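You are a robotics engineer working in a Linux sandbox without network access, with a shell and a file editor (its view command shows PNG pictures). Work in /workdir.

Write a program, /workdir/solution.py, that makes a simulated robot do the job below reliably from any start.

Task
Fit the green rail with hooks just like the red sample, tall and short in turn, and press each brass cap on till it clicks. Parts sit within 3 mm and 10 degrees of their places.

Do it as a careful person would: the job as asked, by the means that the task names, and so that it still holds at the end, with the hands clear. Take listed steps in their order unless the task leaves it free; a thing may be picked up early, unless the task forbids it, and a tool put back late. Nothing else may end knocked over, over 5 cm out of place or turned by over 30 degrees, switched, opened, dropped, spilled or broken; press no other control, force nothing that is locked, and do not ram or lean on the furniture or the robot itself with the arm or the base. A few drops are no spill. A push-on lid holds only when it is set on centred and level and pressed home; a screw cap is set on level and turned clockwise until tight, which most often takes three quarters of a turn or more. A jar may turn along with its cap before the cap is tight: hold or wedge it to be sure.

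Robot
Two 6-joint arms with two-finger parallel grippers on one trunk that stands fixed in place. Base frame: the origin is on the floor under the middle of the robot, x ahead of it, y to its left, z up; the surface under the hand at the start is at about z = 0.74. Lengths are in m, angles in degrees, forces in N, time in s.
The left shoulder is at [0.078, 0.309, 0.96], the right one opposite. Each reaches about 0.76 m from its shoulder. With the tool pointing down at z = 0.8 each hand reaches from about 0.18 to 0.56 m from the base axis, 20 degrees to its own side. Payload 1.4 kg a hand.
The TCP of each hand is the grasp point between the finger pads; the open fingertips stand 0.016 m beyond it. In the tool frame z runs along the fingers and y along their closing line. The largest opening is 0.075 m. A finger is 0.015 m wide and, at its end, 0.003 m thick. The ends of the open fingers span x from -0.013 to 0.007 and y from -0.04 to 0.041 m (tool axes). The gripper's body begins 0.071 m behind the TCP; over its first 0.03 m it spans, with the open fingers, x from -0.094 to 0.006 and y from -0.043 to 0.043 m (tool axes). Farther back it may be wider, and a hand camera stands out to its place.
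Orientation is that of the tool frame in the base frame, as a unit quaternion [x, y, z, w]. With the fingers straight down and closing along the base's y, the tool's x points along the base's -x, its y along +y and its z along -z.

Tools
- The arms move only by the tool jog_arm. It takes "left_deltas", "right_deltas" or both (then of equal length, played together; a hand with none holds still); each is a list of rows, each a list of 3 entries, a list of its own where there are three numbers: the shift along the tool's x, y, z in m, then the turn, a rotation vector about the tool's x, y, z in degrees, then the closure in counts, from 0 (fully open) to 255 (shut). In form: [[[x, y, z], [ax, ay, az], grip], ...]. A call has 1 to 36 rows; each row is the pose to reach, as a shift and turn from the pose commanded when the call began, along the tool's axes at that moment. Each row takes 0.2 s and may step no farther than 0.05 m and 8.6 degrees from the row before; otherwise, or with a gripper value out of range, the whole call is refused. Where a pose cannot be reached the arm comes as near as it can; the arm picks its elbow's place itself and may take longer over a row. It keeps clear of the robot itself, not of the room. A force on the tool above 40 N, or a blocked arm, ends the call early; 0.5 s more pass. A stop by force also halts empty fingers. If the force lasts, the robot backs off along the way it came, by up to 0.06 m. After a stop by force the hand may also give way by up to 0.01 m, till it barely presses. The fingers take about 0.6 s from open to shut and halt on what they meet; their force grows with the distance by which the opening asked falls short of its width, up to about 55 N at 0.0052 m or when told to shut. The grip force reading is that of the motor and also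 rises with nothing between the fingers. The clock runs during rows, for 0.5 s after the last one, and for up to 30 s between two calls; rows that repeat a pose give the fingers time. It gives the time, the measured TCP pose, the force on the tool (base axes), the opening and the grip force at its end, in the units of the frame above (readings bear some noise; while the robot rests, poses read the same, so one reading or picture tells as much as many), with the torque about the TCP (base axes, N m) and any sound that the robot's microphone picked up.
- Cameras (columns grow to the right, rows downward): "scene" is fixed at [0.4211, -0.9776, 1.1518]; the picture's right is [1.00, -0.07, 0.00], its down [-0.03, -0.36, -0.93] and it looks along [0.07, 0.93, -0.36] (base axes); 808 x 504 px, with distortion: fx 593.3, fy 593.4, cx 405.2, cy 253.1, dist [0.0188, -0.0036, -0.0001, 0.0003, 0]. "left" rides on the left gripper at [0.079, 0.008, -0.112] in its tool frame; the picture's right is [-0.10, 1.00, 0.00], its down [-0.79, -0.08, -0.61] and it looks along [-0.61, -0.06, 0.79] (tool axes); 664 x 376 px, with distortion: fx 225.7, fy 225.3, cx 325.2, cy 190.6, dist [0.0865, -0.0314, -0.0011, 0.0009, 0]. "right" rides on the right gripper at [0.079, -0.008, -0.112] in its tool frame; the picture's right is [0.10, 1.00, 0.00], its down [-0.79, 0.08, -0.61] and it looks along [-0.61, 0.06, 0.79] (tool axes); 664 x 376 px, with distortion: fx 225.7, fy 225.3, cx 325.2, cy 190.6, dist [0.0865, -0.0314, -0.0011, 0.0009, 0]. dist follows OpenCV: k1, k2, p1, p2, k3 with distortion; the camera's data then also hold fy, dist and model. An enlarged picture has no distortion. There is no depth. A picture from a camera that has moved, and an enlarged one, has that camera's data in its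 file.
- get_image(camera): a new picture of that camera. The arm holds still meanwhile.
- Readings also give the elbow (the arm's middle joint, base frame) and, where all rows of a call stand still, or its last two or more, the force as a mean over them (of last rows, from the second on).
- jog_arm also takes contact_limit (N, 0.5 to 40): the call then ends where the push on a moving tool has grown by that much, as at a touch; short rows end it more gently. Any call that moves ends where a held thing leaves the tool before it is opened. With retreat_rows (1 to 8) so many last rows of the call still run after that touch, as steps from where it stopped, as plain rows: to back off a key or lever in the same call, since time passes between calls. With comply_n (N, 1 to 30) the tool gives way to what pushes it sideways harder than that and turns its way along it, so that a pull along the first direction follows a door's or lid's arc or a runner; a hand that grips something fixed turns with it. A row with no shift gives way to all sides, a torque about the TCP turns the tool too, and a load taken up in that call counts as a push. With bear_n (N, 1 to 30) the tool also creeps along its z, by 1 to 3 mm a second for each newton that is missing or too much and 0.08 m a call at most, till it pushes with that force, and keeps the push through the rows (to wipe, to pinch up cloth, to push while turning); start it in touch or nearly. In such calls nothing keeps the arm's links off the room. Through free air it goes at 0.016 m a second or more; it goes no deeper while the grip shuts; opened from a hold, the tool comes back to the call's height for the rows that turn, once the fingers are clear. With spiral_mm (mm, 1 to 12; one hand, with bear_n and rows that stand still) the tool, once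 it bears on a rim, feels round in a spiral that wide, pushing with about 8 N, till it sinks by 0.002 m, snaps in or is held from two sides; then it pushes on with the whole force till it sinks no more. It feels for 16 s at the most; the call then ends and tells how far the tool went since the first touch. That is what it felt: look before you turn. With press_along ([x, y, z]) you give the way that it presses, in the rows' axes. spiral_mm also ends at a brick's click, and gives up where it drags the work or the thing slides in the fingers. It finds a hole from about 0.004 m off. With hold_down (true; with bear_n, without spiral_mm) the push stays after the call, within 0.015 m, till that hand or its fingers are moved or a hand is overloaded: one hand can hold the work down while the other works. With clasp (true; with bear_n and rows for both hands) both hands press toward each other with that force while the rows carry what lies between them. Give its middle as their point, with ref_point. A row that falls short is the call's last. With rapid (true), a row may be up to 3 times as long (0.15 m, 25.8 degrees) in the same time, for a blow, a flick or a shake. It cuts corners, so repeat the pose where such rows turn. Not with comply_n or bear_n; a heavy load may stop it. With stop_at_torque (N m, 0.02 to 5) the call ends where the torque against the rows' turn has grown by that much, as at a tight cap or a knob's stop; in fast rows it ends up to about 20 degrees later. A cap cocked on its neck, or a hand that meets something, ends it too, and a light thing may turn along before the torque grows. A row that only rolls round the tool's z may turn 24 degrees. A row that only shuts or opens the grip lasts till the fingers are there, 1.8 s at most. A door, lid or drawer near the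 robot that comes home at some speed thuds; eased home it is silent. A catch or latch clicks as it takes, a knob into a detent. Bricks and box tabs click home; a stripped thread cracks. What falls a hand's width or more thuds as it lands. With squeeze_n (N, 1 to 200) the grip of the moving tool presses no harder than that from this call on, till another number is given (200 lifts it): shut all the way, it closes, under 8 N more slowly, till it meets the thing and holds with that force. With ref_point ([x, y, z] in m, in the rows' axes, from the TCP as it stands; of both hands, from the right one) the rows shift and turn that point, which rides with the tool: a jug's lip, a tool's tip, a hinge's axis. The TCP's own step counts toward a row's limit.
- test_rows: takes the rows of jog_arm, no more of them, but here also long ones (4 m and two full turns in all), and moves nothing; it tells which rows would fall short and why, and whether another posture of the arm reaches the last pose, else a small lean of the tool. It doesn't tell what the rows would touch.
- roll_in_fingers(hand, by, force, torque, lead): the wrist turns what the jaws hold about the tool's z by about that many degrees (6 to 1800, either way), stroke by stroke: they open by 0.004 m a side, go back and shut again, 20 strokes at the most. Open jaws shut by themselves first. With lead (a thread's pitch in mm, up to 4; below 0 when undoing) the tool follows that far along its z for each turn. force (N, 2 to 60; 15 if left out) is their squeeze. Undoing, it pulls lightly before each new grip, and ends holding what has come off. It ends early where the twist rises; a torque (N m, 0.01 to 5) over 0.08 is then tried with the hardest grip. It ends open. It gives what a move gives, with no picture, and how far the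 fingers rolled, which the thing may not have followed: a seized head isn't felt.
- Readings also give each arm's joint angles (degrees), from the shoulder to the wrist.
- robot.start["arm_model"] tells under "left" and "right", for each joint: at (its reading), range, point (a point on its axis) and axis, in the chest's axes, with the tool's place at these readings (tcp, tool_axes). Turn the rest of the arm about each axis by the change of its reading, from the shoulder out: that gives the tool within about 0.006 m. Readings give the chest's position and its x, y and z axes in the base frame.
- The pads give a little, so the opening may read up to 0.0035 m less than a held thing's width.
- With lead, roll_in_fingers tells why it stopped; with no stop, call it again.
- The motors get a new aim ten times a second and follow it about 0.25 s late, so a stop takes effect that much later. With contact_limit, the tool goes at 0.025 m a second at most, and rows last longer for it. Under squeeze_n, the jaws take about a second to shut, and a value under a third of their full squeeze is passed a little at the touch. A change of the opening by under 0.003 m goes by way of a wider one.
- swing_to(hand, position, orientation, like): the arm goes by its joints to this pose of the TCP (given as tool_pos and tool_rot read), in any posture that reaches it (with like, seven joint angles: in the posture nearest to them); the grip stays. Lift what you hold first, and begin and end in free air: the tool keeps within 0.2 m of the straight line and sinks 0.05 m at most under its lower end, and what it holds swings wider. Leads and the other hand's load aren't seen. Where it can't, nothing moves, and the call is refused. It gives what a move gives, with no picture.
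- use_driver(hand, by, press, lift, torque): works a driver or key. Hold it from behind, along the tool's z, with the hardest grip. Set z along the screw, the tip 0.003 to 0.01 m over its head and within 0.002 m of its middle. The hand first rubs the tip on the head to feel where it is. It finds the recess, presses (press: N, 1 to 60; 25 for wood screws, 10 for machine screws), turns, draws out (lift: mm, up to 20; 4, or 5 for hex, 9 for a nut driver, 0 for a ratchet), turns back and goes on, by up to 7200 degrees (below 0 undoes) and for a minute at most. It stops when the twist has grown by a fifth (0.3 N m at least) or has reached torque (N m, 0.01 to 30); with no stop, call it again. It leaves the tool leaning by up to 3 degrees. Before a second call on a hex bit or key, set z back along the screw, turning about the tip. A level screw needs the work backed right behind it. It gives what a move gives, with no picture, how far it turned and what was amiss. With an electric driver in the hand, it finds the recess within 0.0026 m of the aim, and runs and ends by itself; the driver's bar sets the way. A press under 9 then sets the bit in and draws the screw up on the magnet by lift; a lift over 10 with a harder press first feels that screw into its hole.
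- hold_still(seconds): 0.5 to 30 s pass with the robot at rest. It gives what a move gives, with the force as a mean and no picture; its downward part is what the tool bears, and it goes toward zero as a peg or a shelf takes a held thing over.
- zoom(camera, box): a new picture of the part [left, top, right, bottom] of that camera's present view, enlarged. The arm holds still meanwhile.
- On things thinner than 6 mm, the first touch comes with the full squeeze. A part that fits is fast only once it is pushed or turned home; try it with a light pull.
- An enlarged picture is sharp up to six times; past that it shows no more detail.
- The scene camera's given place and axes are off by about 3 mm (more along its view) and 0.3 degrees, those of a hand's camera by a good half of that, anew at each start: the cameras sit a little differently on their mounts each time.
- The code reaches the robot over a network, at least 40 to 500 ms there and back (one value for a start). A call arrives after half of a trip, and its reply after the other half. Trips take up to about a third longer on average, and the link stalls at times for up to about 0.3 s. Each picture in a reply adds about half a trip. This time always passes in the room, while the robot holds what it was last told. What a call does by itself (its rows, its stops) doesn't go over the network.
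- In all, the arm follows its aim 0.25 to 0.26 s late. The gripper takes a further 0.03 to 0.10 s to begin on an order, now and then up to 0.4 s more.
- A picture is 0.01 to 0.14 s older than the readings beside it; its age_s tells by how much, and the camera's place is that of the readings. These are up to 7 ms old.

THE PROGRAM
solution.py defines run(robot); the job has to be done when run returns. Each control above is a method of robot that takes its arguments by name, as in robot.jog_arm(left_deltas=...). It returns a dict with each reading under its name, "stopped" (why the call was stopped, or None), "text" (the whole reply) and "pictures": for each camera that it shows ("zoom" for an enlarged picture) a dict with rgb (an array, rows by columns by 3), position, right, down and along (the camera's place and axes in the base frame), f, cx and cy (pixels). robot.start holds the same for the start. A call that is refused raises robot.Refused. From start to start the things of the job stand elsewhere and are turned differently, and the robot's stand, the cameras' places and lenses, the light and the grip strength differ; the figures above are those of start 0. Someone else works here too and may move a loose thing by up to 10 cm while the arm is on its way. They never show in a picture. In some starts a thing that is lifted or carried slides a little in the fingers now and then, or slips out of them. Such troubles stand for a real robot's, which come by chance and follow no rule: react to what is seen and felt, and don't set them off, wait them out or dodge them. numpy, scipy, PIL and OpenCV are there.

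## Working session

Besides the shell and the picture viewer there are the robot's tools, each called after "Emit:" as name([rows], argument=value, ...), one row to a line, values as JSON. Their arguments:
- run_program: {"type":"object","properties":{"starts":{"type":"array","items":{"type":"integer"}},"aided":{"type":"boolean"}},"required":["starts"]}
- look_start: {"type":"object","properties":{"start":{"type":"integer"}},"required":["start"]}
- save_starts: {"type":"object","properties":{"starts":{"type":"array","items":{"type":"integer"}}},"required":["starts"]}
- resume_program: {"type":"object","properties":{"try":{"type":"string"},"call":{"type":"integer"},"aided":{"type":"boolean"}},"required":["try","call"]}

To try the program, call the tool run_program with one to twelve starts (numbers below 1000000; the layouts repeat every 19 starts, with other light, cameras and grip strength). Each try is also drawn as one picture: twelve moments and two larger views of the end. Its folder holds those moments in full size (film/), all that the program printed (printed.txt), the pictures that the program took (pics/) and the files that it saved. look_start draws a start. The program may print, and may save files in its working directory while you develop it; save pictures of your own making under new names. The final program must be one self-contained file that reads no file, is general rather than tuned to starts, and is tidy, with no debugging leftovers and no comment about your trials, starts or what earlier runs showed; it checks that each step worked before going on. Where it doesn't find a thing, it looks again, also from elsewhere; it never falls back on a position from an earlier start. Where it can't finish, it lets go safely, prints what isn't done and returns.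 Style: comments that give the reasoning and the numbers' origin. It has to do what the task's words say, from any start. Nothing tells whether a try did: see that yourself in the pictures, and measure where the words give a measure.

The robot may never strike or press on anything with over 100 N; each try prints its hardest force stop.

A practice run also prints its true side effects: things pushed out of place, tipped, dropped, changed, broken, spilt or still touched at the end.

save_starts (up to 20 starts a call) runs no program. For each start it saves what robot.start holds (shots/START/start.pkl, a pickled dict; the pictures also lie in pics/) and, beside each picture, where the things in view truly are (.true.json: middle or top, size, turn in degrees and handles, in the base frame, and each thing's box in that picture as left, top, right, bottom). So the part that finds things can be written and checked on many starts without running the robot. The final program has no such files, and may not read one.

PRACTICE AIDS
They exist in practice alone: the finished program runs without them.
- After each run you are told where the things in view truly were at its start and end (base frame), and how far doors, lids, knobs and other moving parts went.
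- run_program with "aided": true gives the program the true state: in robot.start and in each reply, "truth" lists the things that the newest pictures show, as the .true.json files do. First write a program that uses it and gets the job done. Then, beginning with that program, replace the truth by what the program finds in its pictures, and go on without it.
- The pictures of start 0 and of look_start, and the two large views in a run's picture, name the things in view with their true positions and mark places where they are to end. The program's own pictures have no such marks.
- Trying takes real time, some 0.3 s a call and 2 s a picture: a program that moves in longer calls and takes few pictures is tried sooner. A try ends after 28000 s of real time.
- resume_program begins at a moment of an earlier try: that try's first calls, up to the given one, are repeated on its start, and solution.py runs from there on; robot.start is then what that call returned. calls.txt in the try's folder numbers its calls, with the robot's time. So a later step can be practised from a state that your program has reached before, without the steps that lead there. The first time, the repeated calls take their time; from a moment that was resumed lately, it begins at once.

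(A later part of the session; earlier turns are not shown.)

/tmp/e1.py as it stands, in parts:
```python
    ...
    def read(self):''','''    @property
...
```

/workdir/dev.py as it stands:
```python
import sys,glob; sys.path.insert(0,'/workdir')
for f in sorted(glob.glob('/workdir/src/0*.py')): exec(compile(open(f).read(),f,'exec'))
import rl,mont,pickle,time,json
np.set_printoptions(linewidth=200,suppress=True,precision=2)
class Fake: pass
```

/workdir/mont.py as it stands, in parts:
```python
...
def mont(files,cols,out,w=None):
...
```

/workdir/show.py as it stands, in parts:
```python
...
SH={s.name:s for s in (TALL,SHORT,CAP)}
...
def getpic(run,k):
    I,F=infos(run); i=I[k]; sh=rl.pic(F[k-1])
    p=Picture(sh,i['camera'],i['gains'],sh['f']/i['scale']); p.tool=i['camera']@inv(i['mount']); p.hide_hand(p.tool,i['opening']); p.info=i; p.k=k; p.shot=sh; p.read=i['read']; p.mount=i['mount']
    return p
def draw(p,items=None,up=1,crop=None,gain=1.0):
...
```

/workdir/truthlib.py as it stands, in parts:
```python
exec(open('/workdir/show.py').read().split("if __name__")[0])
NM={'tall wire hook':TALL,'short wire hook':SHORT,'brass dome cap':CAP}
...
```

Emit:
run_program(starts=[14,36,31,35,26,27,33,34,38,39], aided=true)

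```text
start 14: the program ran to its end; ended at 1187 s after 694 calls; force stops 0; side effects: none; picture: runs/021_start14/film.png
truly, at the start (base frame, m): tall wire hook middle [0.455, 0.416, 0.777], turned 159.0 degrees; short wire hook middle [0.605, -0.186, 0.766], turned 155.0 degrees; tall wire hook middle [0.356, -0.228, 0.747], turned -150.0 degrees; short wire hook middle [0.538, 0.409, 0.766], turned 39.0 degrees; tall wire hook middle [0.552, 0.097, 0.777], turned -98.0 degrees; brass dome cap middle [0.625, -0.044, 0.759], turned 93.0 degrees; brass dome cap middle [0.61, 0.217, 0.759], turned 144.0 degrees; brass dome cap middle [0.387, 0.127, 0.747], turned -29.0 degrees; brass dome cap middle [0.457, -0.286, 0.759], turned 66.0 degrees; brass dome cap middle [0.461, -0.229, 0.759], turned 87.0 degrees; green rail middle [0.453, 0.05, 0.763], turned -90.0 degrees
truly, at the end (base frame, m): tall wire hook middle [0.455, 0.217, 0.789], turned -89.0 degrees; short wire hook middle [0.455, -0.034, 0.778], turned -90.0 degrees; tall wire hook middle [0.456, -0.117, 0.789], turned -90.0 degrees; short wire hook middle [0.455, 0.133, 0.778], turned -89.0 degrees; tall wire hook middle [0.455, 0.05, 0.789], turned -90.0 degrees; brass dome cap middle [0.468, 0.05, 0.774], turned 74.0 degrees; brass dome cap middle [0.468, 0.218, 0.774], turned 142.0 degrees; brass dome cap middle [0.468, 0.134, 0.774], turned -30.0 degrees; brass dome cap middle [0.468, -0.118, 0.774], turned 76.0 degrees; brass dome cap middle [0.468, -0.034, 0.774], turned 27.0 degrees
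Trying again: the short hook has slid in the fingers.

start 36: the program ran to its end; ended at 1246 s after 664 calls; force stops 0; side effects: none; picture: runs/021_start36/film.png
truly, at the start (base frame, m): tall wire hook middle [0.537, 0.164, 0.777], turned -23.0 degrees; short wire hook middle [0.687, -0.125, 0.766], turned -7.0 degrees; tall wire hook middle [0.467, -0.416, 0.777], turned -173.0 degrees; short wire hook middle [0.574, 0.012, 0.766], turned 41.0 degrees; tall wire hook middle [0.493, 0.231, 0.777], turned 75.0 degrees; brass dome cap middle [0.426, 0.01, 0.747], turned -139.0 degrees; brass dome cap middle [0.643, -0.254, 0.759], turned 103.0 degrees; brass dome cap middle [0.647, 0.018, 0.759], turned 29.0 degrees; brass dome cap middle [0.438, -0.229, 0.747], turned -9.0 degrees; brass dome cap middle [0.576, -0.388, 0.759], turned 70.0 degrees; green rail middle [0.503, -0.15, 0.763], turned -90.0 degrees
truly, at the end (base frame, m): tall wire hook middle [0.505, 0.018, 0.789], turned -89.0 degrees; short wire hook middle [0.506, -0.234, 0.778], turned -90.0 degrees; tall wire hook middle [0.505, -0.318, 0.789], turned -91.0 degrees; short wire hook middle [0.505, -0.067, 0.778], turned -90.0 degrees; tall wire hook middle [0.505, -0.15, 0.789], turned -91.0 degrees; brass dome cap middle [0.518, -0.066, 0.774], turned -133.0 degrees; brass dome cap middle [0.518, -0.234, 0.774], turned 103.0 degrees; brass dome cap middle [0.518, 0.018, 0.774], turned 22.0 degrees; brass dome cap middle [0.518, -0.15, 0.774], turned -9.0 degrees; brass dome cap middle [0.518, -0.318, 0.774], turned 69.0 degrees; green rail middle [0.504, -0.15, 0.763], turned -90.0 degrees
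Trying again: the short hook has slid in the fingers.

start 31: the program ran to its end; ended at 1314 s after 705 calls; force stops 0; side effects: none; picture: runs/021_start31/film.png
truly, at the start (base frame, m): tall wire hook middle [0.554, 0.342, 0.777], turned 45.0 degrees; short wire hook middle [0.413, -0.294, 0.766], turned -138.0 degrees; tall wire hook middle [0.364, -0.175, 0.765], turned 84.0 degrees; short wire hook middle [0.527, 0.3, 0.766], turned 89.0 degrees; tall wire hook middle [0.349, 0.22, 0.76], turned -111.0 degrees; brass dome cap middle [0.641, 0.102, 0.759], turned 30.0 degrees; brass dome cap middle [0.355, -0.243, 0.747], turned -7.0 degrees; brass dome cap middle [0.541, -0.366, 0.759], turned -136.0 degrees; brass dome cap middle [0.638, -0.121, 0.759], turned -10.0 degrees; brass dome cap middle [0.559, 0.011, 0.759], turned 50.0 degrees; green rail middle [0.453, -0.05, 0.763], turned -90.0 degrees; hook rail job board middle [0.671, -0.05, 0.786], turned -90.0 degrees
truly, at the end (base frame, m): tall wire hook middle [0.455, 0.118, 0.789], turned -90.0 degrees; short wire hook middle [0.454, -0.134, 0.778], turned -91.0 degrees; tall wire hook middle [0.455, -0.218, 0.789], turned -91.0 degrees; short wire hook middle [0.456, 0.035, 0.778], turned -88.0 degrees; tall wire hook middle [0.455, -0.051, 0.789], turned -90.0 degrees; brass dome cap middle [0.468, 0.034, 0.774], turned 35.0 degrees; brass dome cap middle [0.468, -0.134, 0.774], turned -6.0 degrees; brass dome cap middle [0.468, -0.218, 0.774], turned -126.0 degrees; brass dome cap middle [0.468, -0.05, 0.774], turned -31.0 degrees; brass dome cap middle [0.468, 0.118, 0.774], turned 77.0 degrees
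Trying again: the tall hook has been moved.
Trying again: the tall hook is not as it was.

start 35: the program ran to its end; ended at 1169 s after 702 calls; force stops 0; side effects: none; picture: runs/021_start35/film.png
truly, at the start (base frame, m): tall wire hook middle [0.523, 0.158, 0.777], turned 174.0 degrees; short wire hook middle [0.486, -0.353, 0.766], turned 130.0 degrees; tall wire hook middle [0.541, -0.04, 0.777], turned 34.0 degrees; short wire hook middle [0.628, 0.164, 0.766], turned 44.0 degrees; tall wire hook middle [0.571, 0.083, 0.777], turned -16.0 degrees; brass dome cap middle [0.459, 0.205, 0.759], turned -83.0 degrees; brass dome cap middle [0.376, 0.242, 0.747], turned -85.0 degrees; brass dome cap middle [0.378, 0.166, 0.747], turned -53.0 degrees; brass dome cap middle [0.372, -0.298, 0.747], turned -13.0 degrees; brass dome cap middle [0.572, -0.193, 0.759], turned -57.0 degrees; green rail middle [0.453, -0.05, 0.763], turned -90.0 degrees
truly, at the end (base frame, m): tall wire hook middle [0.455, 0.119, 0.789], turned -91.0 degrees; short wire hook middle [0.455, -0.134, 0.778], turned -91.0 degrees; tall wire hook middle [0.456, -0.218, 0.789], turned -90.0 degrees; short wire hook middle [0.454, 0.034, 0.778], turned -91.0 degrees; tall wire hook middle [0.455, -0.05, 0.789], turned -90.0 degrees; brass dome cap middle [0.467, -0.05, 0.774], turned -164.0 degrees; brass dome cap middle [0.467, 0.034, 0.774], turned -73.0 degrees; brass dome cap middle [0.467, -0.134, 0.774], turned -114.0 degrees; brass dome cap middle [0.467, 0.118, 0.774], turned -130.0 degrees; brass dome cap middle [0.467, -0.218, 0.774], turned -58.0 degrees

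start 26: the program ran to its end; ended at 1499 s after 803 calls; force stops 0; side effects: none; picture: runs/021_start26/film.png
truly, at the start (base frame, m): tall wire hook middle [0.573, 0.103, 0.777], turned -99.0 degrees; short wire hook middle [0.503, -0.263, 0.766], turned 161.0 degrees; tall wire hook middle [0.498, -0.177, 0.777], turned 103.0 degrees; short wire hook middle [0.43, 0.364, 0.766], turned 115.0 degrees; tall wire hook middle [0.514, 0.216, 0.777], turned -55.0 degrees; brass dome cap middle [0.615, 0.156, 0.759], turned 149.0 degrees; brass dome cap middle [0.385, 0.029, 0.747], turned -139.0 degrees; brass dome cap middle [0.583, 0.262, 0.759], turned -80.0 degrees; brass dome cap middle [0.588, -0.277, 0.759], turned 115.0 degrees; brass dome cap middle [0.618, -0.015, 0.759], turned 63.0 degrees
truly, at the end (base frame, m): tall wire hook middle [0.456, 0.049, 0.789], turned -89.0 degrees; short wire hook middle [0.454, -0.035, 0.778], turned -92.0 degrees; tall wire hook middle [0.454, -0.118, 0.789], turned -89.0 degrees; short wire hook middle [0.456, 0.133, 0.778], turned -89.0 degrees; tall wire hook middle [0.455, 0.217, 0.789], turned -90.0 degrees; brass dome cap middle [0.468, 0.133, 0.774], turned 143.0 degrees; brass dome cap middle [0.468, 0.049, 0.774], turned -139.0 degrees; brass dome cap middle [0.468, 0.217, 0.774], turned -81.0 degrees; brass dome cap middle [0.468, -0.119, 0.774], turned 115.0 degrees; brass dome cap middle [0.468, -0.035, 0.774], turned 32.0 degrees
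Trying again: the right arm fell short of a pose.
Trying again: the short hook has slid in the fingers.
Trying again: the short hook has slid in the fingers.
Trying again: the short hook has slid in the fingers.
Trying again: the short hook has slid in the fingers.
Trying again: the short hook has slid in the fingers.

start 27: the program ran to its end; ended at 1087 s after 604 calls; force stops 0; side effects: none; picture: runs/021_start27/film.png
truly, at the start (base frame, m): tall wire hook middle [0.494, 0.293, 0.777], turned -177.0 degrees; short wire hook middle [0.541, -0.373, 0.766], turned 35.0 degrees; tall wire hook middle [0.358, -0.332, 0.765], turned 42.0 degrees; short wire hook middle [0.638, -0.055, 0.766], turned -10.0 degrees; tall wire hook middle [0.491, 0.197, 0.777], turned 85.0 degrees; brass dome cap middle [0.412, 0.267, 0.759], turned -45.0 degrees; brass dome cap middle [0.608, 0.325, 0.759], turned -114.0 degrees; brass dome cap middle [0.519, -0.138, 0.759], turned 58.0 degrees; brass dome cap middle [0.387, 0.003, 0.747], turned -43.0 degrees; brass dome cap middle [0.483, -0.277, 0.759], turned -164.0 degrees; green rail middle [0.453, -0.05, 0.763], turned -90.0 degrees
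truly, at the end (base frame, m): tall wire hook middle [0.455, 0.119, 0.789], turned -91.0 degrees; short wire hook middle [0.454, -0.134, 0.778], turned -90.0 degrees; tall wire hook middle [0.454, -0.218, 0.789], turned -90.0 degrees; short wire hook middle [0.454, 0.034, 0.778], turned -90.0 degrees; tall wire hook middle [0.456, -0.05, 0.789], turned -90.0 degrees; brass dome cap middle [0.468, 0.118, 0.774], turned -105.0 degrees; brass dome cap middle [0.468, 0.034, 0.774], turned -116.0 degrees; brass dome cap middle [0.468, -0.134, 0.774], turned 59.0 degrees; brass dome cap middle [0.468, -0.05, 0.774], turned -45.0 degrees; brass dome cap middle [0.468, -0.218, 0.774], turned -114.0 degrees

start 33: the program ran to its end; ended at 1293 s after 633 calls; force stops 0; side effects: none; picture: runs/021_start33/film.png
truly, at the start (base frame, m): tall wire hook middle [0.455, 0.416, 0.777], turned 159.0 degrees; short wire hook middle [0.605, -0.186, 0.766], turned 155.0 degrees; tall wire hook middle [0.356, -0.228, 0.747], turned -150.0 degrees; short wire hook middle [0.538, 0.409, 0.766], turned 39.0 degrees; tall wire hook middle [0.552, 0.097, 0.777], turned -98.0 degrees; brass dome cap middle [0.625, -0.044, 0.759], turned 93.0 degrees; brass dome cap middle [0.61, 0.217, 0.759], turned 144.0 degrees; brass dome cap middle [0.387, 0.127, 0.747], turned -29.0 degrees; brass dome cap middle [0.457, -0.286, 0.759], turned 66.0 degrees; brass dome cap middle [0.461, -0.229, 0.759], turned 87.0 degrees; green rail middle [0.453, 0.05, 0.763], turned -90.0 degrees
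truly, at the end (base frame, m): tall wire hook middle [0.454, 0.218, 0.789], turned -91.0 degrees; short wire hook middle [0.455, -0.034, 0.778], turned -90.0 degrees; tall wire hook middle [0.454, -0.118, 0.789], turned -91.0 degrees; short wire hook middle [0.454, 0.134, 0.778], turned -88.0 degrees; tall wire hook middle [0.455, 0.051, 0.789], turned -90.0 degrees; brass dome cap middle [0.468, 0.05, 0.774], turned 74.0 degrees; brass dome cap middle [0.467, 0.218, 0.774], turned 142.0 degrees; brass dome cap middle [0.468, 0.134, 0.774], turned 51.0 degrees; brass dome cap middle [0.468, -0.118, 0.774], turned 86.0 degrees; brass dome cap middle [0.468, -0.034, 0.774], turned 178.0 degrees
Trying again: the cap has been moved.

start 34: the program ran to its end; ended at 9301 s after 3949 calls; force stops 1, the hardest at 40 N; side effects: none; picture: runs/021_start34/film.png
truly, at the start (base frame, m): tall wire hook middle [0.546, 0.09, 0.777], turned -150.0 degrees; short wire hook middle [0.441, -0.286, 0.766], turned -4.0 degrees; tall wire hook middle [0.618, -0.283, 0.777], turned 14.0 degrees; short wire hook middle [0.474, 0.269, 0.766], turned 58.0 degrees; tall wire hook middle [0.59, 0.247, 0.777], turned 151.0 degrees; brass dome cap middle [0.588, -0.179, 0.759], turned 116.0 degrees; brass dome cap middle [0.39, -0.019, 0.752], turned -29.0 degrees; brass dome cap middle [0.61, 0.022, 0.759], turned -19.0 degrees; brass dome cap middle [0.374, -0.298, 0.747], turned 102.0 degrees; brass dome cap middle [0.363, 0.08, 0.747], turned -165.0 degrees; green rail middle [0.453, -0.05, 0.763], turned -90.0 degrees; hook rail job board middle [0.671, -0.05, 0.786], turned -90.0 degrees
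truly, at the end (base frame, m): tall wire hook middle [0.456, -0.05, 0.789], turned -90.0 degrees; short wire hook middle [0.455, -0.134, 0.778], turned -90.0 degrees; tall wire hook middle [0.455, -0.218, 0.789], turned -91.0 degrees; short wire hook middle [0.454, 0.034, 0.778], turned -90.0 degrees; tall wire hook middle [0.456, 0.117, 0.789], turned -89.0 degrees; brass dome cap middle [0.468, -0.218, 0.774], turned 164.0 degrees; brass dome cap middle [0.468, -0.134, 0.774], turned -51.0 degrees; brass dome cap middle [0.468, 0.034, 0.774], turned 2.0 degrees; brass dome cap middle [0.468, -0.05, 0.774], turned 58.0 degrees; brass dome cap middle [0.363, 0.08, 0.747], turned -165.0 degrees
Trying again: stopped in row 1 (left hand): the force on the tool passed its limit at 40 N (the readings are from after the stop); the commanded pose is now the measured one.
Trying again: the cap is not as it was.
Trying again: the cap is not as it was.
Trying again: the cap is not as it was.
Trying again: the cap is not as it was.
Trying again: the cap is not as it was.
Trying again: the cap is not as it was.
Trying again: the cap is not as it was.
Trying again: the cap is not as it was.
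Trying again: the cap is not as it was.
Trying again: the cap is not as it was.
Trying again: the cap is not as it was.
Trying again: the cap is not as it was.
Trying again: the cap is not as it was.
Trying again: the cap is not as it was.
Trying again: the cap is not as it was.
Trying again: the cap is not as it was.
Trying again: the cap is not as it was.
Trying again: the cap is not as it was.
Trying again: the cap is not as it was.
Trying again: the cap is not as it was.
Trying again: the cap is not as it was.
Trying again: the cap is not as it was.
Trying again: the cap is not as it was.
Trying again: the cap is not as it was.
Trying again: the cap is not as it was.
Trying again: the cap is not as it was.
Trying again: the cap is not as it was.
Not done: the cap on stud 4 from the right.
Not done: the cap on stud 5 from the right.

start 38: the program ran to its end; ended at 1171 s after 568 calls; force stops 0; side effects: none; picture: runs/021_start38/film.png
truly, at the start (base frame, m): tall wire hook middle [0.348, -0.156, 0.765], turned 30.0 degrees; short wire hook middle [0.594, -0.3, 0.766], turned 76.0 degrees; tall wire hook middle [0.511, -0.355, 0.777], turned -32.0 degrees; short wire hook middle [0.617, -0.124, 0.766], turned -176.0 degrees; tall wire hook middle [0.522, 0.206, 0.777], turned -43.0 degrees; brass dome cap middle [0.372, -0.026, 0.747], turned -95.0 degrees; brass dome cap middle [0.455, 0.208, 0.759], turned -177.0 degrees; brass dome cap middle [0.625, 0.141, 0.759], turned -8.0 degrees; brass dome cap middle [0.509, -0.051, 0.759], turned -120.0 degrees; brass dome cap middle [0.519, -0.497, 0.759], turned 110.0 degrees; green rail middle [0.453, -0.15, 0.763], turned -90.0 degrees; hook rail job board middle [0.671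, -0.15, 0.786], turned -90.0 degrees
truly, at the end (base frame, m): tall wire hook middle [0.455, -0.151, 0.789], turned -90.0 degrees; short wire hook middle [0.455, -0.234, 0.778], turned -90.0 degrees; tall wire hook middle [0.455, -0.318, 0.789], turned -90.0 degrees; short wire hook middle [0.456, -0.067, 0.778], turned -91.0 degrees; tall wire hook middle [0.455, 0.018, 0.789], turned -90.0 degrees; brass dome cap middle [0.468, -0.151, 0.774], turned -145.0 degrees; brass dome cap middle [0.468, 0.017, 0.774], turned 163.0 degrees; brass dome cap middle [0.468, -0.067, 0.774], turned 0.0 degrees; brass dome cap middle [0.468, -0.235, 0.774], turned -120.0 degrees; brass dome cap middle [0.468, -0.319, 0.774], turned 109.0 degrees; green rail middle [0.454, -0.151, 0.763], turned -90.0 degrees

start 39: the program ran to its end; ended at 1236 s after 709 calls; force stops 0; side effects: none; picture: runs/021_start39/film.png
truly, at the start (base frame, m): tall wire hook middle [0.633, 0.075, 0.777], turned 15.0 degrees; short wire hook middle [0.377, -0.144, 0.754], turned 48.0 degrees; tall wire hook middle [0.368, -0.204, 0.765], turned 58.0 degrees; short wire hook middle [0.56, 0.098, 0.766], turned 135.0 degrees; tall wire hook middle [0.465, 0.351, 0.777], turned 6.0 degrees; brass dome cap middle [0.58, -0.103, 0.759], turned 150.0 degrees; brass dome cap middle [0.407, 0.299, 0.759], turned 86.0 degrees; brass dome cap middle [0.527, 0.018, 0.759], turned 106.0 degrees; brass dome cap middle [0.59, -0.355, 0.759], turned -170.0 degrees; brass dome cap middle [0.372, -0.301, 0.747], turned 155.0 degrees; green rail middle [0.453, -0.05, 0.763], turned -90.0 degrees
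truly, at the end (base frame, m): tall wire hook middle [0.455, -0.05, 0.789], turned -90.0 degrees; short wire hook middle [0.455, -0.135, 0.778], turned -91.0 degrees; tall wire hook middle [0.456, -0.218, 0.789], turned -91.0 degrees; short wire hook middle [0.454, 0.034, 0.778], turned -90.0 degrees; tall wire hook middle [0.456, 0.118, 0.789], turned -90.0 degrees; brass dome cap middle [0.468, -0.05, 0.774], turned 165.0 degrees; brass dome cap middle [0.468, 0.118, 0.774], turned 127.0 degrees; brass dome cap middle [0.468, 0.034, 0.774], turned 114.0 degrees; brass dome cap middle [0.468, -0.218, 0.774], turned -170.0 degrees; brass dome cap middle [0.468, -0.134, 0.774], turned 133.0 degrees
Trying again: the short hook has slid in the fingers.
Trying again: stopped in row 10 (right hand): the held thing left the tool; the commanded pose is now the measured one.
```

```bash
cd /workdir && cat exp/debug.py; cat show.py
```

```text
import pickle,time,traceback
np.set_printoptions(linewidth=200,suppress=True,precision=1)
_f=open('dbg.txt','w'); _S=dict(n=0,t=0,pics=[],truth=None,k=0,job=None,rail=None)
def _tr(p,part,frame):
    s=part.shape; mid=apply(frame,(s.points.max(0)+s.points.min(0))/2)
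    if _S['rail'] is None: return ''
    M=_S['job'].rail@inv(_S['rail']); c=[(apply(M,o['centre'])-mid,o) for o in p.truth or [] if o['name'][:4]==s.name[:4] or (s is CAP and 'cap' in o['name'])]
    if not c: return 'truth none'
    d,o=min(c,key=lambda c:np.linalg.norm(c[0])); yaw=(o['yaw']+90+(rotvec(M)[2]-np.arctan2(frame[1,0],frame[0,0]))/DEG+180)%360-180
    return f"ERR {d*1000} tilt {o['tilt']}/{np.arccos(np.clip(frame[2,2],-1,1))/DEG:.0f}"+('' if s is CAP else f' yaw {yaw:.0f}')
def log(*a):
    if a[0]=='   sighted':
        _,p,part,frame,m=a; p.info['draw'].append((part.shape.name,frame)); p.info['prior']=(part.shape.name,part.pose,part.rest)
        a=(f'   sighted pic{p.k}',part.rest,(apply(frame,part.shape.centre)-part.centre)*1000,rotvec(frame@inv(part.pose))/DEG,f'{m:.2f}',_tr(p,part,frame))
    if a[0]=='   over': a[2].info['draw'].append((a[3].shape.name,a[3].pose)); a=(f'   over pic{a[2].k}',a[1],_tr(a[2],a[3],a[3].pose))
    print(re.sub(r'(?<=\S) +',' ',' '.join(map(str,(f"[{_S['n']} {_S['t']:.0f}s]",)+a))).replace('[ ','['),file=_f,flush=True)
class Spy:
    def __init__(s,r): s.r=r; s.start=r.start; s.Refused=r.Refused; s.note(r.start)
    def note(s,r):
        for o in r.get('truth') or []:
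            if o['name']=='green rail': _S['rail']=pose([*o['centre'][:2],0],rot(Z*(o['yaw']+90)*DEG))
    def __getattr__(s,name):
        def f(**k):
            r=getattr(s.r,name)(**k); _S['n']+=1; _S['t']=r.get('time_s',_S['t'])
            if name in('zoom','get_image'): _S['k']+=1; _S['truth']=r.get('truth'); s.note(r)
            odd=[l for l in r['text'].split('\n') if (name=='jog_arm' or 'heard' in l) and not l.startswith(('time_s','left_','right_','chest','left joints allow','right joints allow','stops so far'))]
            if odd or r['stopped']: log('  !!',r['stopped'],[o for o in odd if not r['stopped'] or r['stopped'] not in o])
            return r
        return f
_look=Arm.look
def _look2(s,*a,**k):
    p=_look(s,*a,**k); p.k=_S['k']; p.truth=_S['truth']; p.info=dict(k=p.k,n=_S['n'],side=s.side,gains=s.gains,opening=s.opening,truth=p.truth,scale=p.scale,read=p.read,mount=p.mount,draw=[],camera=p.camera); _S['pics'].append(p.info); return p
Arm.look=_look2
_obs=Table.observe
def _obs2(s,p,*a,**k):
    p.info['before']=[(q.shape.name,q.pose,q.rest,[x.k for x in q.pictures]) for q in s.loose]; p.info['fitted']=[(q.shape.name,q.pose) for q in s.fitted]; p.info['rail']=s.rail
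    t=time.process_time(); r=_obs(s,p,*a,**k); new=[q for q in s.loose if q.pictures and q.pictures[0] is p]
    p.info['draw']+=[(q.shape.name,q.pose) for q in new]
    log(f'  pic{p.k} {time.process_time()-t:.1f}s',len(s.loose),'|',' ; '.join(f"{q.shape.name[:5]} {q.rest} {(q.centre*1000).round().astype(int)} {q.match:.2f}" for q in new)); return r
Table.observe=_obs2
_init=Job.__init__
def _init2(s,r): _init(s,r); _S['job']=s
Job.__init__=_init2
def _save(): pickle.dump(_S['pics'],open('pics.pkl','wb')); log('cpu',time.process_time(),'MB',__import__('resource').getrusage(0).ru_maxrss/1e3)
_run=run
def run(robot):
    try: _run(Spy(robot))
    except Exception: log(traceback.format_exc()); raise
    finally: _save()
exec(open('/workdir/dev.py').read())
SH={s.name:s for s in (TALL,SHORT,CAP)}
_c={}
def infos(run):
    if run not in _c:
        d=glob.glob(f'/workdir/runs/{run}')[0]
        _c[run]=({i['k']:i for i in pickle.load(open(d+'/pics.pkl','rb'))},sorted([f for f in glob.glob(d+'/pics/*.png') if '/000_' not in f],key=lambda f:int(f.split('/')[-1].split('_')[0])))
    return _c[run]
def getpic(run,k):
    I,F=infos(run); i=I[k]; sh=rl.pic(F[k-1])
    p=Picture(sh,i['camera'],i['gains'],sh['f']/i['scale']); p.tool=i['camera']@inv(i['mount']); p.hide_hand(p.tool,i['opening']); p.info=i; p.k=k; p.shot=sh; p.read=i['read']; p.mount=i['mount']
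    return p
def draw(p,items=None,up=1,crop=None,gain=1.0):
    im=np.clip(255*(p.shot['rgb'][...,::-1]/255.)**gain,0,255).astype(np.uint8); im=cv2.resize(im,None,fx=up,fy=up,interpolation=cv2.INTER_CUBIC)
    items=[(SH[n],f) for n,f in p.info['draw']] if items is None else items
    for s,f in items:
        pts=s.silhouette(p,f)[0] if isinstance(s,Cap) else apply(f,s.points)
        for q in p.project(pts)[0]: cv2.circle(im,tuple(np.round((q+.5)*up-.5).astype(int)),1,(255,0,255),-1)
    for c in cv2.findContours(cv2.resize((p.clear<.5).astype(np.uint8),None,fx=up,fy=up),cv2.RETR_LIST,cv2.CHAIN_APPROX_NONE)[0]: im[c[::3,0,1],c[::3,0,0]]=(0,0,255)
    if crop is not None and items:
        c=p.project(apply(items[0][1],items[0][0].centre)); r=int(crop*c[1]*up); im=cv2.getRectSubPix(im,(2*r,2*r),tuple(map(float,c[0]*up)))
    cv2.putText(im,str(p.k),(5,22),0,0.8,(0,255,255),2); return im
if __name__=='__main__':
    run,cols,w=sys.argv[1],int(sys.argv[2]),int(sys.argv[3])
    mont.mont([draw(getpic(run,int(k)),gain=.8) for k in sys.argv[4:]],cols,'/workdir/pics/m.png',w)
```

```bash
cd /workdir && grep -n -v "| $" runs/021_start34/dbg.txt | awk -F'[][ ]' '$2>=690 && $2<=790' | cut -c1-200 | head -30; echo; grep -v "lower" runs/021_start26/dbg.txt | awk -F'[][ ]' '$2>=262 && $2<=545' | cut -c1-170 | grep -v "pic[0-9]* [0-9.]*s "
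```

```text
364:[715 1479s] pic158 0.1s 1 | cap upright [368 86 747] 0.92
368:[725 1508s] pic162 0.1s 1 | cap upright [367 88 747] 0.98
369:[727 1511s] pic163 0.3s 1 | cap dome [367 89 747] 0.96
374:[738 1538s] pic168 0.2s 1 | cap dome [367 94 747] 0.93
387:[762 1594s] MOVE 8 left cap dome [366.6 93.9 747. ] w 22 lean 0 -> None None
388:[765 1604s] pic181 0.2s 1 | cap upright [368 87 747] 0.99
389:[765 1604s] TROUBLE the cap is not as it was
390:[771 1614s] pic182 0.1s 1 | cap upright [369 87 747] 0.98
391:[773 1617s] pic183 0.1s 1 | cap upright [367 86 747] 0.98
392:[775 1620s] pic184 0.1s 1 | cap upright [369 87 747] 0.97
393:[777 1624s] pic185 0.1s 1 | cap upright [368 88 747] 0.96
394:[779 1627s] pic186 0.1s 1 | cap upright [366 88 747] 0.90
395:[781 1631s] pic187 0.2s 1 | cap dome [365 89 747] 0.97

[262 584s] over pic65 [0.5 -0.2 0.3] ERR [-1.1 1.2 -0.8] tilt 2/0 yaw 1
[273 597s] sighted pic66 fitted [0.8 -0.2 0.1] [0.9 0.7 0.4] 1.00 ERR [-0.4 1.3 -0.4] tilt 0/1 yaw -0
[273 597s] MOVE 2 left tall hook upright [564.1 92.1 768.6] w 14 lean 17 -> fitted [446.2 36.5 780.3]
[275 609s] !! None ['right hand out of reach, approached as far as the arm can: row 13 (row 13: joint 4 at its end (1 is at the shoulder); short by 0.003 m and 0.0 degree
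[275 609s] TROUBLE the right arm fell short of a pose
[282 625s] sighted pic67 fitted [1.5 0.3 0.1] [-0.8 0.6 1. ] 1.00 ERR [-1.1 0.5 -0.5] tilt 0/1 yaw -1
[284 627s] MOVE 2 left tall hook upright [564.1 92.1 768.6] w 14 lean 17 -> fitted [446.2 36.5 780.3]
[290 644s] sighted pic70 upright [-0.4 0.3 0.3] [0.1 -0.1 -0.1] 0.93 ERR [2.2 0.4 -0.8] tilt 0/0 yaw -1
[297 654s] shut 14.1 14.2 miss [0.5 -1. -0.7]
[301 662s] sighted pic72 held [-0. 0.7 -0.4] [0.1 -0.4 0.6] 0.80 ERR [1.3 0.7 -1. ] tilt 0/0 yaw 1
[301 662s] sighted pic72 held [1.5 0.7 -1.3] [-0. -0. 1.4] 0.79 ERR [-0.3 0.5 -0.1] tilt 0/0 yaw 1
[301 662s] firm
[306 667s] over pic73 [0.1 -0.2 -0. ] ERR [1. -0.6 -1.4] tilt 0/0 yaw 1
[318 680s] sighted pic74 fitted [2.1 0. 0.5] [0.1 0.4 1. ] 0.99 ERR [-0.7 -0.2 -0.7] tilt 0/0 yaw -0
[318 680s] MOVE 3 left short hook upright [435. 354. 760.] w 14 lean 0 -> upright [350. 180. 748.]
[323 689s] sighted pic76 upright [0.1 0.1 0.4] [0.2 0. -0.1] 1.00 ERR [1.6 -1.3 -0.9] tilt 0/0 yaw 1
[329 697s] shut 14.1 14.2 miss [0.6 -0.5 0. ]
[332 706s] sighted pic77 held [-0.6 0.1 0.2] [-0.1 0.4 0.7] 0.69 ERR [0.2 0.8 -1.2] tilt 1/0 yaw 1
[332 706s] sighted pic77 held [-0.3 0.4 1.1] [-1. 1.4 0.8] 0.68 ERR [-0.1 0.4 -1.9] tilt 1/2 yaw 1
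[332 706s] firm
[346 721s] MOVE 3 left short hook upright [348.2 180.5 748. ] w 14 lean 0 -> fitted [449.2 120.5 772. ]
[352 736s] sighted pic80 upright [0.4 -0.2 -0.1] [-0.9 0.1 0.1] 1.00 ERR [0.1 -0.3 -0.3] tilt 0/1 yaw -0
[358 744s] shut 14.1 14.2 miss [0.1 0.3 0.1]
[362 752s] sighted pic82 held [-0.3 0.4 -0.3] [-0.1 0.4 -0.1] 0.75 ERR [-1. -0.3 0.3] tilt 2/0 yaw 1
[362 752s] sighted pic82 held [-0.7 1. -0.9] [-4.3 -1.5 -0.1] 0.90 ERR [-0.4 -1.4 0.7] tilt 2/5 yaw 1
[362 752s] SLID
[362 752s] TROUBLE the short hook has slid in the fingers
[367 764s] sighted pic83 held [-0. 0.3 0.2] [0.1 -0. -0. ] 0.91 ERR [0.4 -1. -0.8] tilt 4/0 yaw -0
[367 764s] sighted pic83 held [-0.2 1.3 -0.8] [-0.1 -0.6 -0.2] 0.91 ERR [0.6 -1.9 0.2] tilt 4/1 yaw 0
[367 764s] firm
[386 797s] MOVE 3 left short hook upright [539.7 119.8 760. ] w 14 lean 0 -> fitted [449.2 120.5 772. ]
[391 814s] sighted pic87 upright [-0.1 -0.1 -0.2] [-1.2 -0.4 0.2] 1.00 ERR [0.3 -1.9 -0.1] tilt 0/2 yaw -1
[399 825s] shut 14.0 14.2 miss [0.3 -0.9 0.1]
[403 832s] sighted pic89 held [-0.6 0.4 -0.6] [-0. 0.7 0.1] 0.72 ERR [-1.3 0. -0.2] tilt 1/1 yaw 1
[403 832s] sighted pic89 held [0.6 1.1 0.5] [-4.7 7.2 -0.7] 0.84 ERR [-3.2 -1.1 -0.5] tilt 1/9 yaw 2
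[403 832s] SLID
[403 832s] TROUBLE the short hook has slid in the fingers
[407 842s] sighted pic90 held [-0.2 0.3 -0.2] [-0.1 0.3 -0.1] 0.85 ERR [-5.7 -3.9 -1.9] tilt 10/1 yaw 1
[407 842s] sighted pic90 held [-0.9 0.4 0.6] [-0.2 1.1 -0.4] 0.92 ERR [-5.1 -3.9 -2.7] tilt 10/1 yaw 1
[407 842s] firm
[421 872s] MOVE 3 left short hook upright [535.7 127. 760.2] w 14 lean 12 -> fitted [449.2 120.5 772. ]
[426 886s] sighted pic95 upright [-0.1 0.6 0.1] [-1.2 0. 0.4] 0.80 ERR [-0.2 -1.9 -0.7] tilt 0/1 yaw -0
[432 894s] shut 13.8 14.2 miss [-0.5 -0. -0.8]
[436 901s] sighted pic97 held [-0. 0.3 -0. ] [-0. 0.3 -0.3] 0.73 ERR [0.7 -0.6 -1.3] tilt 0/1 yaw -0
[436 901s] sighted pic97 held [0.4 1. -0.8] [-4. -0.8 -1.4] 0.89 ERR [0.4 -1.6 -0.6] tilt 0/4 yaw 1
[436 901s] SLID
[436 901s] TROUBLE the short hook has slid in the fingers
[440 909s] sighted pic98 held [0. -0. 0.1] [-0.2 -0. 0.1] 0.87 ERR [-0.2 -3.2 -0.3] tilt 4/0 yaw 1
[440 909s] sighted pic98 held [-0.9 0.1 0.8] [-1.9 -0.5 0.9] 0.81 ERR [0.8 -3.6 -1.1] tilt 4/2 yaw 0
[440 909s] firm
[468 966s] MOVE 3 left short hook upright [537.4 128.7 760.4] w 14 lean 11 -> fitted [449.2 120.5 772. ]
[473 980s] sighted pic108 upright [-0.4 0.4 -0.2] [-0.5 -0. -0.1] 0.74 ERR [0.6 -0.1 -0.6] tilt 0/1 yaw -0
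[479 988s] shut 14.0 14.2 miss [-0.1 -0.3 -0.5]
[483 995s] sighted pic110 held [0. 0.7 -0.1] [0.4 -0.1 -0.4] 0.52 ERR [-0.5 -0.3 -5.9] tilt 0/1 yaw 1
[483 995s] sighted pic110 held [-1.9 1.2 -4. ] [-6.1 -0.3 0. ] 0.87 ERR [1.4 -1.6 -2. ] tilt 0/6 yaw 0
[483 995s] SLID
[483 995s] TROUBLE the short hook has slid in the fingers
[487 1004s] sighted pic111 held [0.1 -0.1 0.1] [0.1 -0. 0.1] 0.89 ERR [-0.1 -4.5 -1.2] tilt 6/1 yaw -0
[487 1004s] sighted pic111 held [-0.4 -0.1 0.5] [0.4 -0. 0. ] 0.88 ERR [0.3 -4.4 -1.6] tilt 6/1 yaw -0
[487 1004s] firm
[503 1029s] MOVE 3 left short hook upright [541.1 117.4 760.2] w 14 lean 12 -> fitted [449.2 120.5 772. ]
[508 1045s] sighted pic115 upright [-0. -0.2 0.1] [-1. 0.2 0.1] 0.79 ERR [0.1 -2.7 -0.7] tilt 0/2 yaw -1
[514 1053s] shut 14.2 14.2 miss [-0.4 -0.7 -1.3]
[518 1061s] sighted pic117 held [0. 0.2 0.1] [0. 1.2 -0.4] 0.72 ERR [0.4 -0.8 -1.2] tilt 1/1 yaw -0
[518 1061s] sighted pic117 held [-0.1 0.8 -1.8] [-3.4 -4. -1.1] 0.83 ERR [1. -1.7 0.2] tilt 1/5 yaw 0
[518 1061s] SLID
[518 1061s] TROUBLE the short hook has slid in the fingers
[522 1071s] sighted pic118 held [0.1 0.4 0.1] [-0. -0. -0.1] 0.77 ERR [0.2 -3.7 0.8] tilt 5/1 yaw 0
[522 1071s] sighted pic118 held [-3.3 0.5 -0.7] [-0.4 -6.5 -0.2] 0.60 ERR [4.4 -3.9 0.9] tilt 5/7 yaw 0
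[522 1071s] firm
```

```bash
cd /workdir && grep -n "" runs/021_start34/calls.txt | sed -n 634,642p | cut -c1-400; grep -n "" runs/021_start26/calls.txt | sed -n 273,277p | cut -c1-400; export OMP_NUM_THREADS=1; python3 show.py 021_start34 3 520 122 123 124 125 126 127
```

```text
634:634 1283.9 s jog_arm
635:635 1285.0 s jog_arm
636:636 1286.1 s jog_arm
637:637 1287.2 s jog_arm
638:638 1288.7 s jog_arm
639:639 1290.2 s jog_arm
640:640 1292.7 s jog_arm
641:641 1294.1 s jog_arm
642:642 1297.4 s jog_arm
273:273 597.5 s zoom
274:274 605.6 s jog_arm
275:275 608.8 s jog_arm
276:276 610.0 s jog_arm
277:277 611.1 s jog_arm
```

View /workdir/pics/m.png

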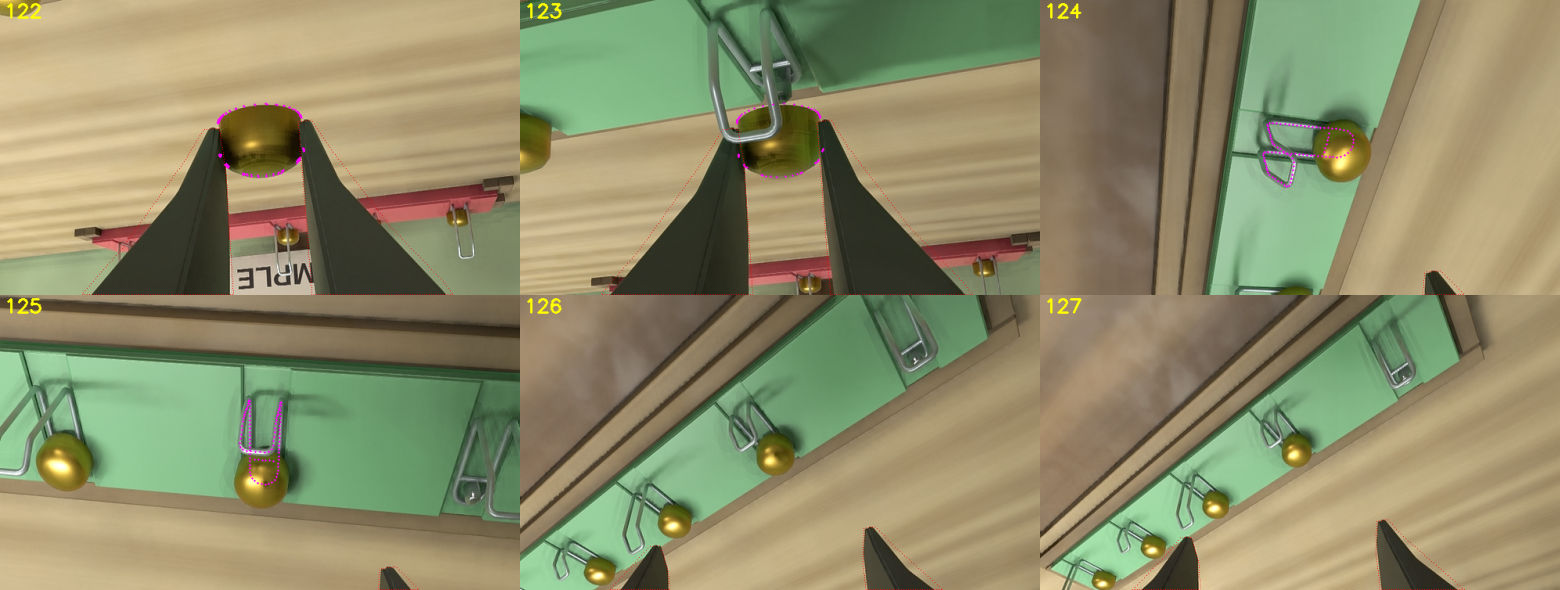

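```bash
cd /workdir && export OMP_NUM_THREADS=1; cat > t3.py <<'E'
exec(open('/workdir/show.py').read().split("if __name__")[0])
ims=[]
for k in (82,89,97,110):
    p=getpic('021_start26',k); it=[(SH[n],f) for n,f in p.info['draw']]
    ims+=[draw(p,[it[0]],3,0.028,.7)]
for k in (82,89,97,110):
    p=getpic('021_start26',k); it=[(SH[n],f) for n,f in p.info['draw']]
    p.shot['rgb']=np.repeat((p.steel*255).astype(np.uint8)[...,None],3,2)
    ims+=[draw(p,[it[1]],3,0.028,.7)]
mont.mont(ims,4,'/workdir/pics/m.png',420)
E
python3 t3.py; cat src/02_picture.py
```

```text
# ---------------------------------------------------------------- the hand's shape

# A finger is a flat-faced wedge. Per row: tool z, its back and front edge in tool x, its thickness.
FINGER = np.array([[16, -6, 5, 3], [14, -9, 6.5, 3.5], [0, -22, 6.5, 7], [-29, -48, 6.5, 16],
                   [-43, -68, 6.5, 22], [-50, -94, 6.5, 24], [-68, -94, 6.5, 26]]) * MM
# The rest of the hand as boxes: pose in the tool frame, and half sizes.
HAND_BOXES = [(pose(np.array(middle) * MM, rot(-Y * tilt * DEG)), np.array(half) * MM) for middle, half, tilt in (
    ((-44, 0, -83), (50, 43, 12), 0),        # slide
    ((-52, 0, -148), (38, 32, 53), 0),       # motors
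    ((29, 0, -121), (43, 13, 6), 0),         # the camera's stalk
    ((83, 0, -117), (11, 20, 11), 38))]      # camera
CORNERS = np.array(list(product((-1, 1), repeat=3)))


def finger_outline(heights):
    """Back edge, front edge and thickness of a finger at heights along the tool's z."""
    return [np.interp(-heights, -FINGER[:, 0], column) for column in FINGER.T[1:]]


def finger_sections(opening, side, heights):
    """The four corners of a finger's cross-section at each of the heights (tool frame)."""
    back, front, thick = finger_outline(heights)
    inner = np.full(len(heights), opening / 2)
    corners = ((back, inner), (front, inner), (front, inner + thick), (back, inner + thick))
    return np.stack([np.stack([x, side * y, heights], 1) for x, y in corners], 1)


def within_fingers(points):
    """How deep points (tool frame) lie inside the fingers' outline, as seen along the closing line."""
    back, front, _ = finger_outline(points[..., 2])
    # The back edge runs at 42 degrees, whose cosine is 0.75.
    return np.minimum.reduce([0.75 * (points[..., 0] - back), front - points[..., 0], TIP_Z - points[..., 2],
                              points[..., 2] - FINGER[-1, 0]])


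def hand_distance(points, opening):
    """Distance of points (tool frame) from the hand; 0 inside it."""
    beside = abs(points[..., 1]) - opening / 2
    beside = np.maximum(-beside, beside - finger_outline(points[..., 2])[2])
    distance = np.hypot(np.maximum(-within_fingers(points), 0), np.maximum(beside, 0))
    for frame, half in HAND_BOXES:
        outside = np.maximum(abs((points - frame[:3, 3]) @ frame[:3, :3]) - half, 0)
        distance = np.minimum(distance, np.linalg.norm(outside, axis=-1))
    return distance


def hand_corners(opening, heights=FINGER[:, 0]):
    """The points of the hand that can meet the ground first."""
    fingers = [finger_sections(opening, side, heights).reshape(-1, 3) for side in (-1, 1)]
    return np.vstack(fingers + [apply(frame, CORNERS * half) for frame, half in HAND_BOXES])


# ---------------------------------------------------------------- pictures

RAIL_COLOUR = (0.38, -0.35)        # log(G/R) and log(B/G) of the rail's paint under an average cast


def white_balance(rgb):
    """Channel gains that undo a camera's colour cast, taking the rail's green as the reference."""
    pixels = rgb.reshape(-1, 3).astype(np.float32) + 1
    pixels = pixels[(pixels[:, 1] > 1.28 * pixels[:, 0]) & (pixels[:, 1] > 60)]
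    if len(pixels) < 300:
        return np.ones(3, np.float32)
    red, green, blue = np.log(pixels[pixels[:, 1] >= np.median(pixels[:, 1])]).T
    return np.exp([np.median(green - red) - RAIL_COLOUR[0], 0,
                   RAIL_COLOUR[1] - np.median(blue - green)]).astype(np.float32)


def camera_pose(shot):
    axes = np.stack([shot["right"], shot["down"], shot["along"]], 1)
    return pose(shot["position"], Rotation.from_matrix(axes).as_matrix())


def zoom_box(shot, direction, times):
    """The box of a camera's full view that enlarges it so many times around a direction (camera axes)."""
    size = np.array(shot["rgb"].shape[1::-1])
    middle = direction[:2] / max(direction[2], 1e-3) * shot["f"] + [shot["cx"], shot["cy"]]
    half = size / 2 / times
    middle = np.clip(middle, half, size - half)
    return [int(round(v)) for v in np.r_[middle - half, middle + half]]


def picture_map(method):
    """A property that is kept only for the last few pictures, as each map takes a megabyte."""
    return property(lru_cache(4)(method))


class Picture:
    """An enlarged (hence undistorted) picture. Its maps are colour ratios, which shade leaves alone."""

    def __init__(self, shot, camera, gains, distance):
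        self.camera, self.f, self.middle = camera, shot["f"], np.array([shot["cx"], shot["cy"]])
        self.scale = self.f / distance                       # pixels per metre where it was aimed
        self.raw, self.gains = shot["rgb"], gains
        self.clear = np.ones(self.raw.shape[:2], np.float32)  # 0 where the hand hides the view
        self.read = self.mount = None                        # for a hand's camera: the motors' pose, and its own on the hand

    def hide_hand(self, tool, opening):
        for side in (-1, 1):
            rings = self.project(apply(tool, finger_sections(opening, side, FINGER[:, 0])))[0]
            for piece in np.concatenate([rings[:-1], rings[1:]], 1):
                cv2.fillConvexPoly(self.clear, cv2.convexHull(np.round(piece).astype(np.int32)), 0)
        body = np.array(list(product((-94, 7), (-50, 50), (-58, -130)))) * MM
        body = np.round(self.project(apply(tool, body))[0]).astype(np.int32)
        cv2.fillConvexPoly(self.clear, cv2.convexHull(body), 0)

    @picture_map
    def rgb(self):
        """The added 4 keeps the grain of near-black pixels out of the ratios."""
        return cv2.GaussianBlur(self.raw.astype(np.float32) * self.gains, (0, 0), 0.7) + 4

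    @picture_map
    def green(self):
        """About 0.38 on the rail and -0.2 on wood."""
        return np.log(self.rgb[..., 1] / self.rgb[..., 0])

    @picture_map
    def yellow(self):
        """About 0 on steel, 0.35 on wood and on the rail, 0.6 to 2 on brass."""
        return np.log(self.rgb[..., 1] / self.rgb[..., 2])

    @picture_map
    def light(self):
        return np.log(self.rgb.mean(2))

    @picture_map
    def colour(self):
        """How far a pixel is from the bluish grey of steel."""
        return np.minimum(np.hypot(self.green - 0.05, self.yellow + 0.05), 0.6)

    def around(self, layer):
        """A map's median over the centimetre around each pixel."""
        width = int(np.clip(6 * MM * self.scale, 5, 40)) * 2 + 1
        low, step = layer.min(), (np.ptp(layer) + 1e-3) / 255
        return cv2.medianBlur(np.round((layer - low) / step).astype(np.uint8), width) * step + low

    @picture_map
    def wire(self):
        """How much greyer a pixel is than its surroundings. Upright wire mirrors the wood's colour
        but not its brightness, so a difference in that counts too."""
        shade = self.around(self.light) - self.light
        return self.around(self.colour) - self.colour + 0.2 * np.minimum(np.maximum(shade, -0.5 * shade), 0.4)

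    @picture_map
    def steel(self):
        """0 to 1; near-black pixels have no colour to go by."""
        bright = np.clip((self.rgb[..., 2] - 22) / 14, 0, 1)
        return np.clip((self.wire - 0.045) / 0.09, 0, 1) * bright * self.clear

    @picture_map
    def brass(self):
        """0 to 1. Deep shade on wood is yellowish too, so dark pixels need a higher ratio."""
        ratio = np.log((np.minimum(self.rgb[..., 0], self.rgb[..., 1] * 1.35) + 5) / (self.rgb[..., 2] + 5))
        return np.clip((ratio - 0.62) / 0.4, 0, 1)

    def project(self, points):
        """Pixels of the points, and pixels per metre at each."""
        local = (points - self.camera[:3, 3]) @ self.camera[:3, :3]
        scale = self.f / np.maximum(local[..., 2], 0.01)
        return local[..., :2] * scale[..., None] + self.middle, scale

    def at_height(self, pixels, height):
        """Where the pixels' lines of sight reach a height."""
        flat = (np.asarray(pixels) - self.middle) / self.f
        ray = np.concatenate([flat, np.ones_like(flat[..., :1])], -1) @ self.camera[:3, :3].T
        length = (height - self.camera[2, 3]) / np.minimum(ray[..., 2], -1e-3)
        return self.camera[:3, 3] + ray * length[..., None]

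    def sample(self, layer, pixels):
        """A map's values at pixels of any array shape; 0 outside the picture."""
        flat = np.clip(pixels, -9, 9999).reshape(-1, 2).astype(np.float32)
        padded = np.r_[flat, np.zeros((1024 - len(flat) % 1024, 2), np.float32)].reshape(-1, 1024, 2)
        return cv2.remap(layer, padded, None, cv2.INTER_LINEAR).ravel()[:len(flat)].reshape(pixels.shape[:-1])

    def shows(self, points):
        return self.sample(self.clear, self.project(points)[0]) > 0.99

    def normals(self, points, directions):
        """Unit normals in the picture of lines that run through the points in the directions."""
        run = unit(self.project(points + directions * MM)[0] - self.project(points)[0])
        return np.stack([run[..., 1], -run[..., 0]], -1)

    def profiles(self, layer, points, normals, offsets):
        pixels, scale = self.project(points)
        return self.sample(layer, pixels[:, None] + (normals * scale[:, None])[:, None] * offsets[:, None])

    def slopes(self, points, normals, centre):
        """How far each point seems to move along its normal for a twist about centre."""
        flat = (self.project(points)[0] - self.middle) / self.f
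        push = np.c_[normals, -dot(normals, flat)] @ self.camera[:3, :3].T
        return np.c_[push, np.cross(points - centre, push)]


def best_offsets(response, offsets, reach):
    """Per profile, the offset and height of its peak; near peaks are preferred to far ones."""
    inside = abs(offsets) <= reach
    index = np.argmax(np.where(inside, response * (1 - 0.35 * (offsets / reach) ** 2), -9), 1)
    before, peak, after = (response[np.arange(len(index)), index + k] for k in (-1, 0, 1))
    between = np.clip((after - before) / np.maximum(2 * (2 * peak - before - after), 1e-6), -0.5, 0.5)
    return offsets[index] + between * (offsets[1] - offsets[0]), peak


def find_edges(picture, layer, points, normals, reach):
    """Where, along each outward normal, a 0-to-1 map falls; and by how much."""
    step = max(0.6 / picture.scale, reach / 60)
    offsets = np.arange(-int(reach / step) - 10, int(reach / step) + 11) * step
    values = uniform_filter1d(picture.profiles(layer, points, normals, offsets), 5, axis=1)
    clear = uniform_filter1d(picture.profiles(picture.clear, points, normals, offsets), 15, axis=1) > 0.999
    return best_offsets((np.roll(values, 3, 1) - np.roll(values, -3, 1)) * clear, offsets, reach)


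def normal_equations(picture, marks, centre, reach):
    """Least-squares terms for the twist that moves a model's points onto the marks found for them."""
    points, normals, offsets, weights = marks
    slopes = picture.slopes(points, normals, centre)
    noise = 0.25 * MM + 0.7 / picture.project(points)[1]       # the model's own error and 0.7 pixels
    weights = weights / noise ** 2 / (1 + (offsets / (0.3 * reach)) ** 2)
    return slopes.T * weights @ slopes, slopes.T * weights @ offsets


def refine(shape, picture, frame, spread, reaches=(3, 3, 2, 1.5, 1, 1), axes=np.eye(3)):
    """Fit a shape's pose to a picture, seeking its marks within each of the reaches (mm) in turn.
    spread: how far the given pose may be off, along and about the axes."""
    centre, start = apply(frame, shape.centre), frame
    root = np.kron(np.eye(2), axes) / spread
    firmness, twist = root @ root.T, np.zeros(6)
    for reach in np.array(reaches) * MM:
        matrix, vector = normal_equations(picture, shape.marks(picture, frame, reach), centre + twist[:3], reach)
        trust = min(1.0, (MM / reach) ** 2)                     # far marks are often the wrong ones
        twist = twist + np.linalg.solve(firmness + trust * matrix, trust * vector - firmness @ twist)
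        frame = twisted(start, twist, centre)
    return frame
```

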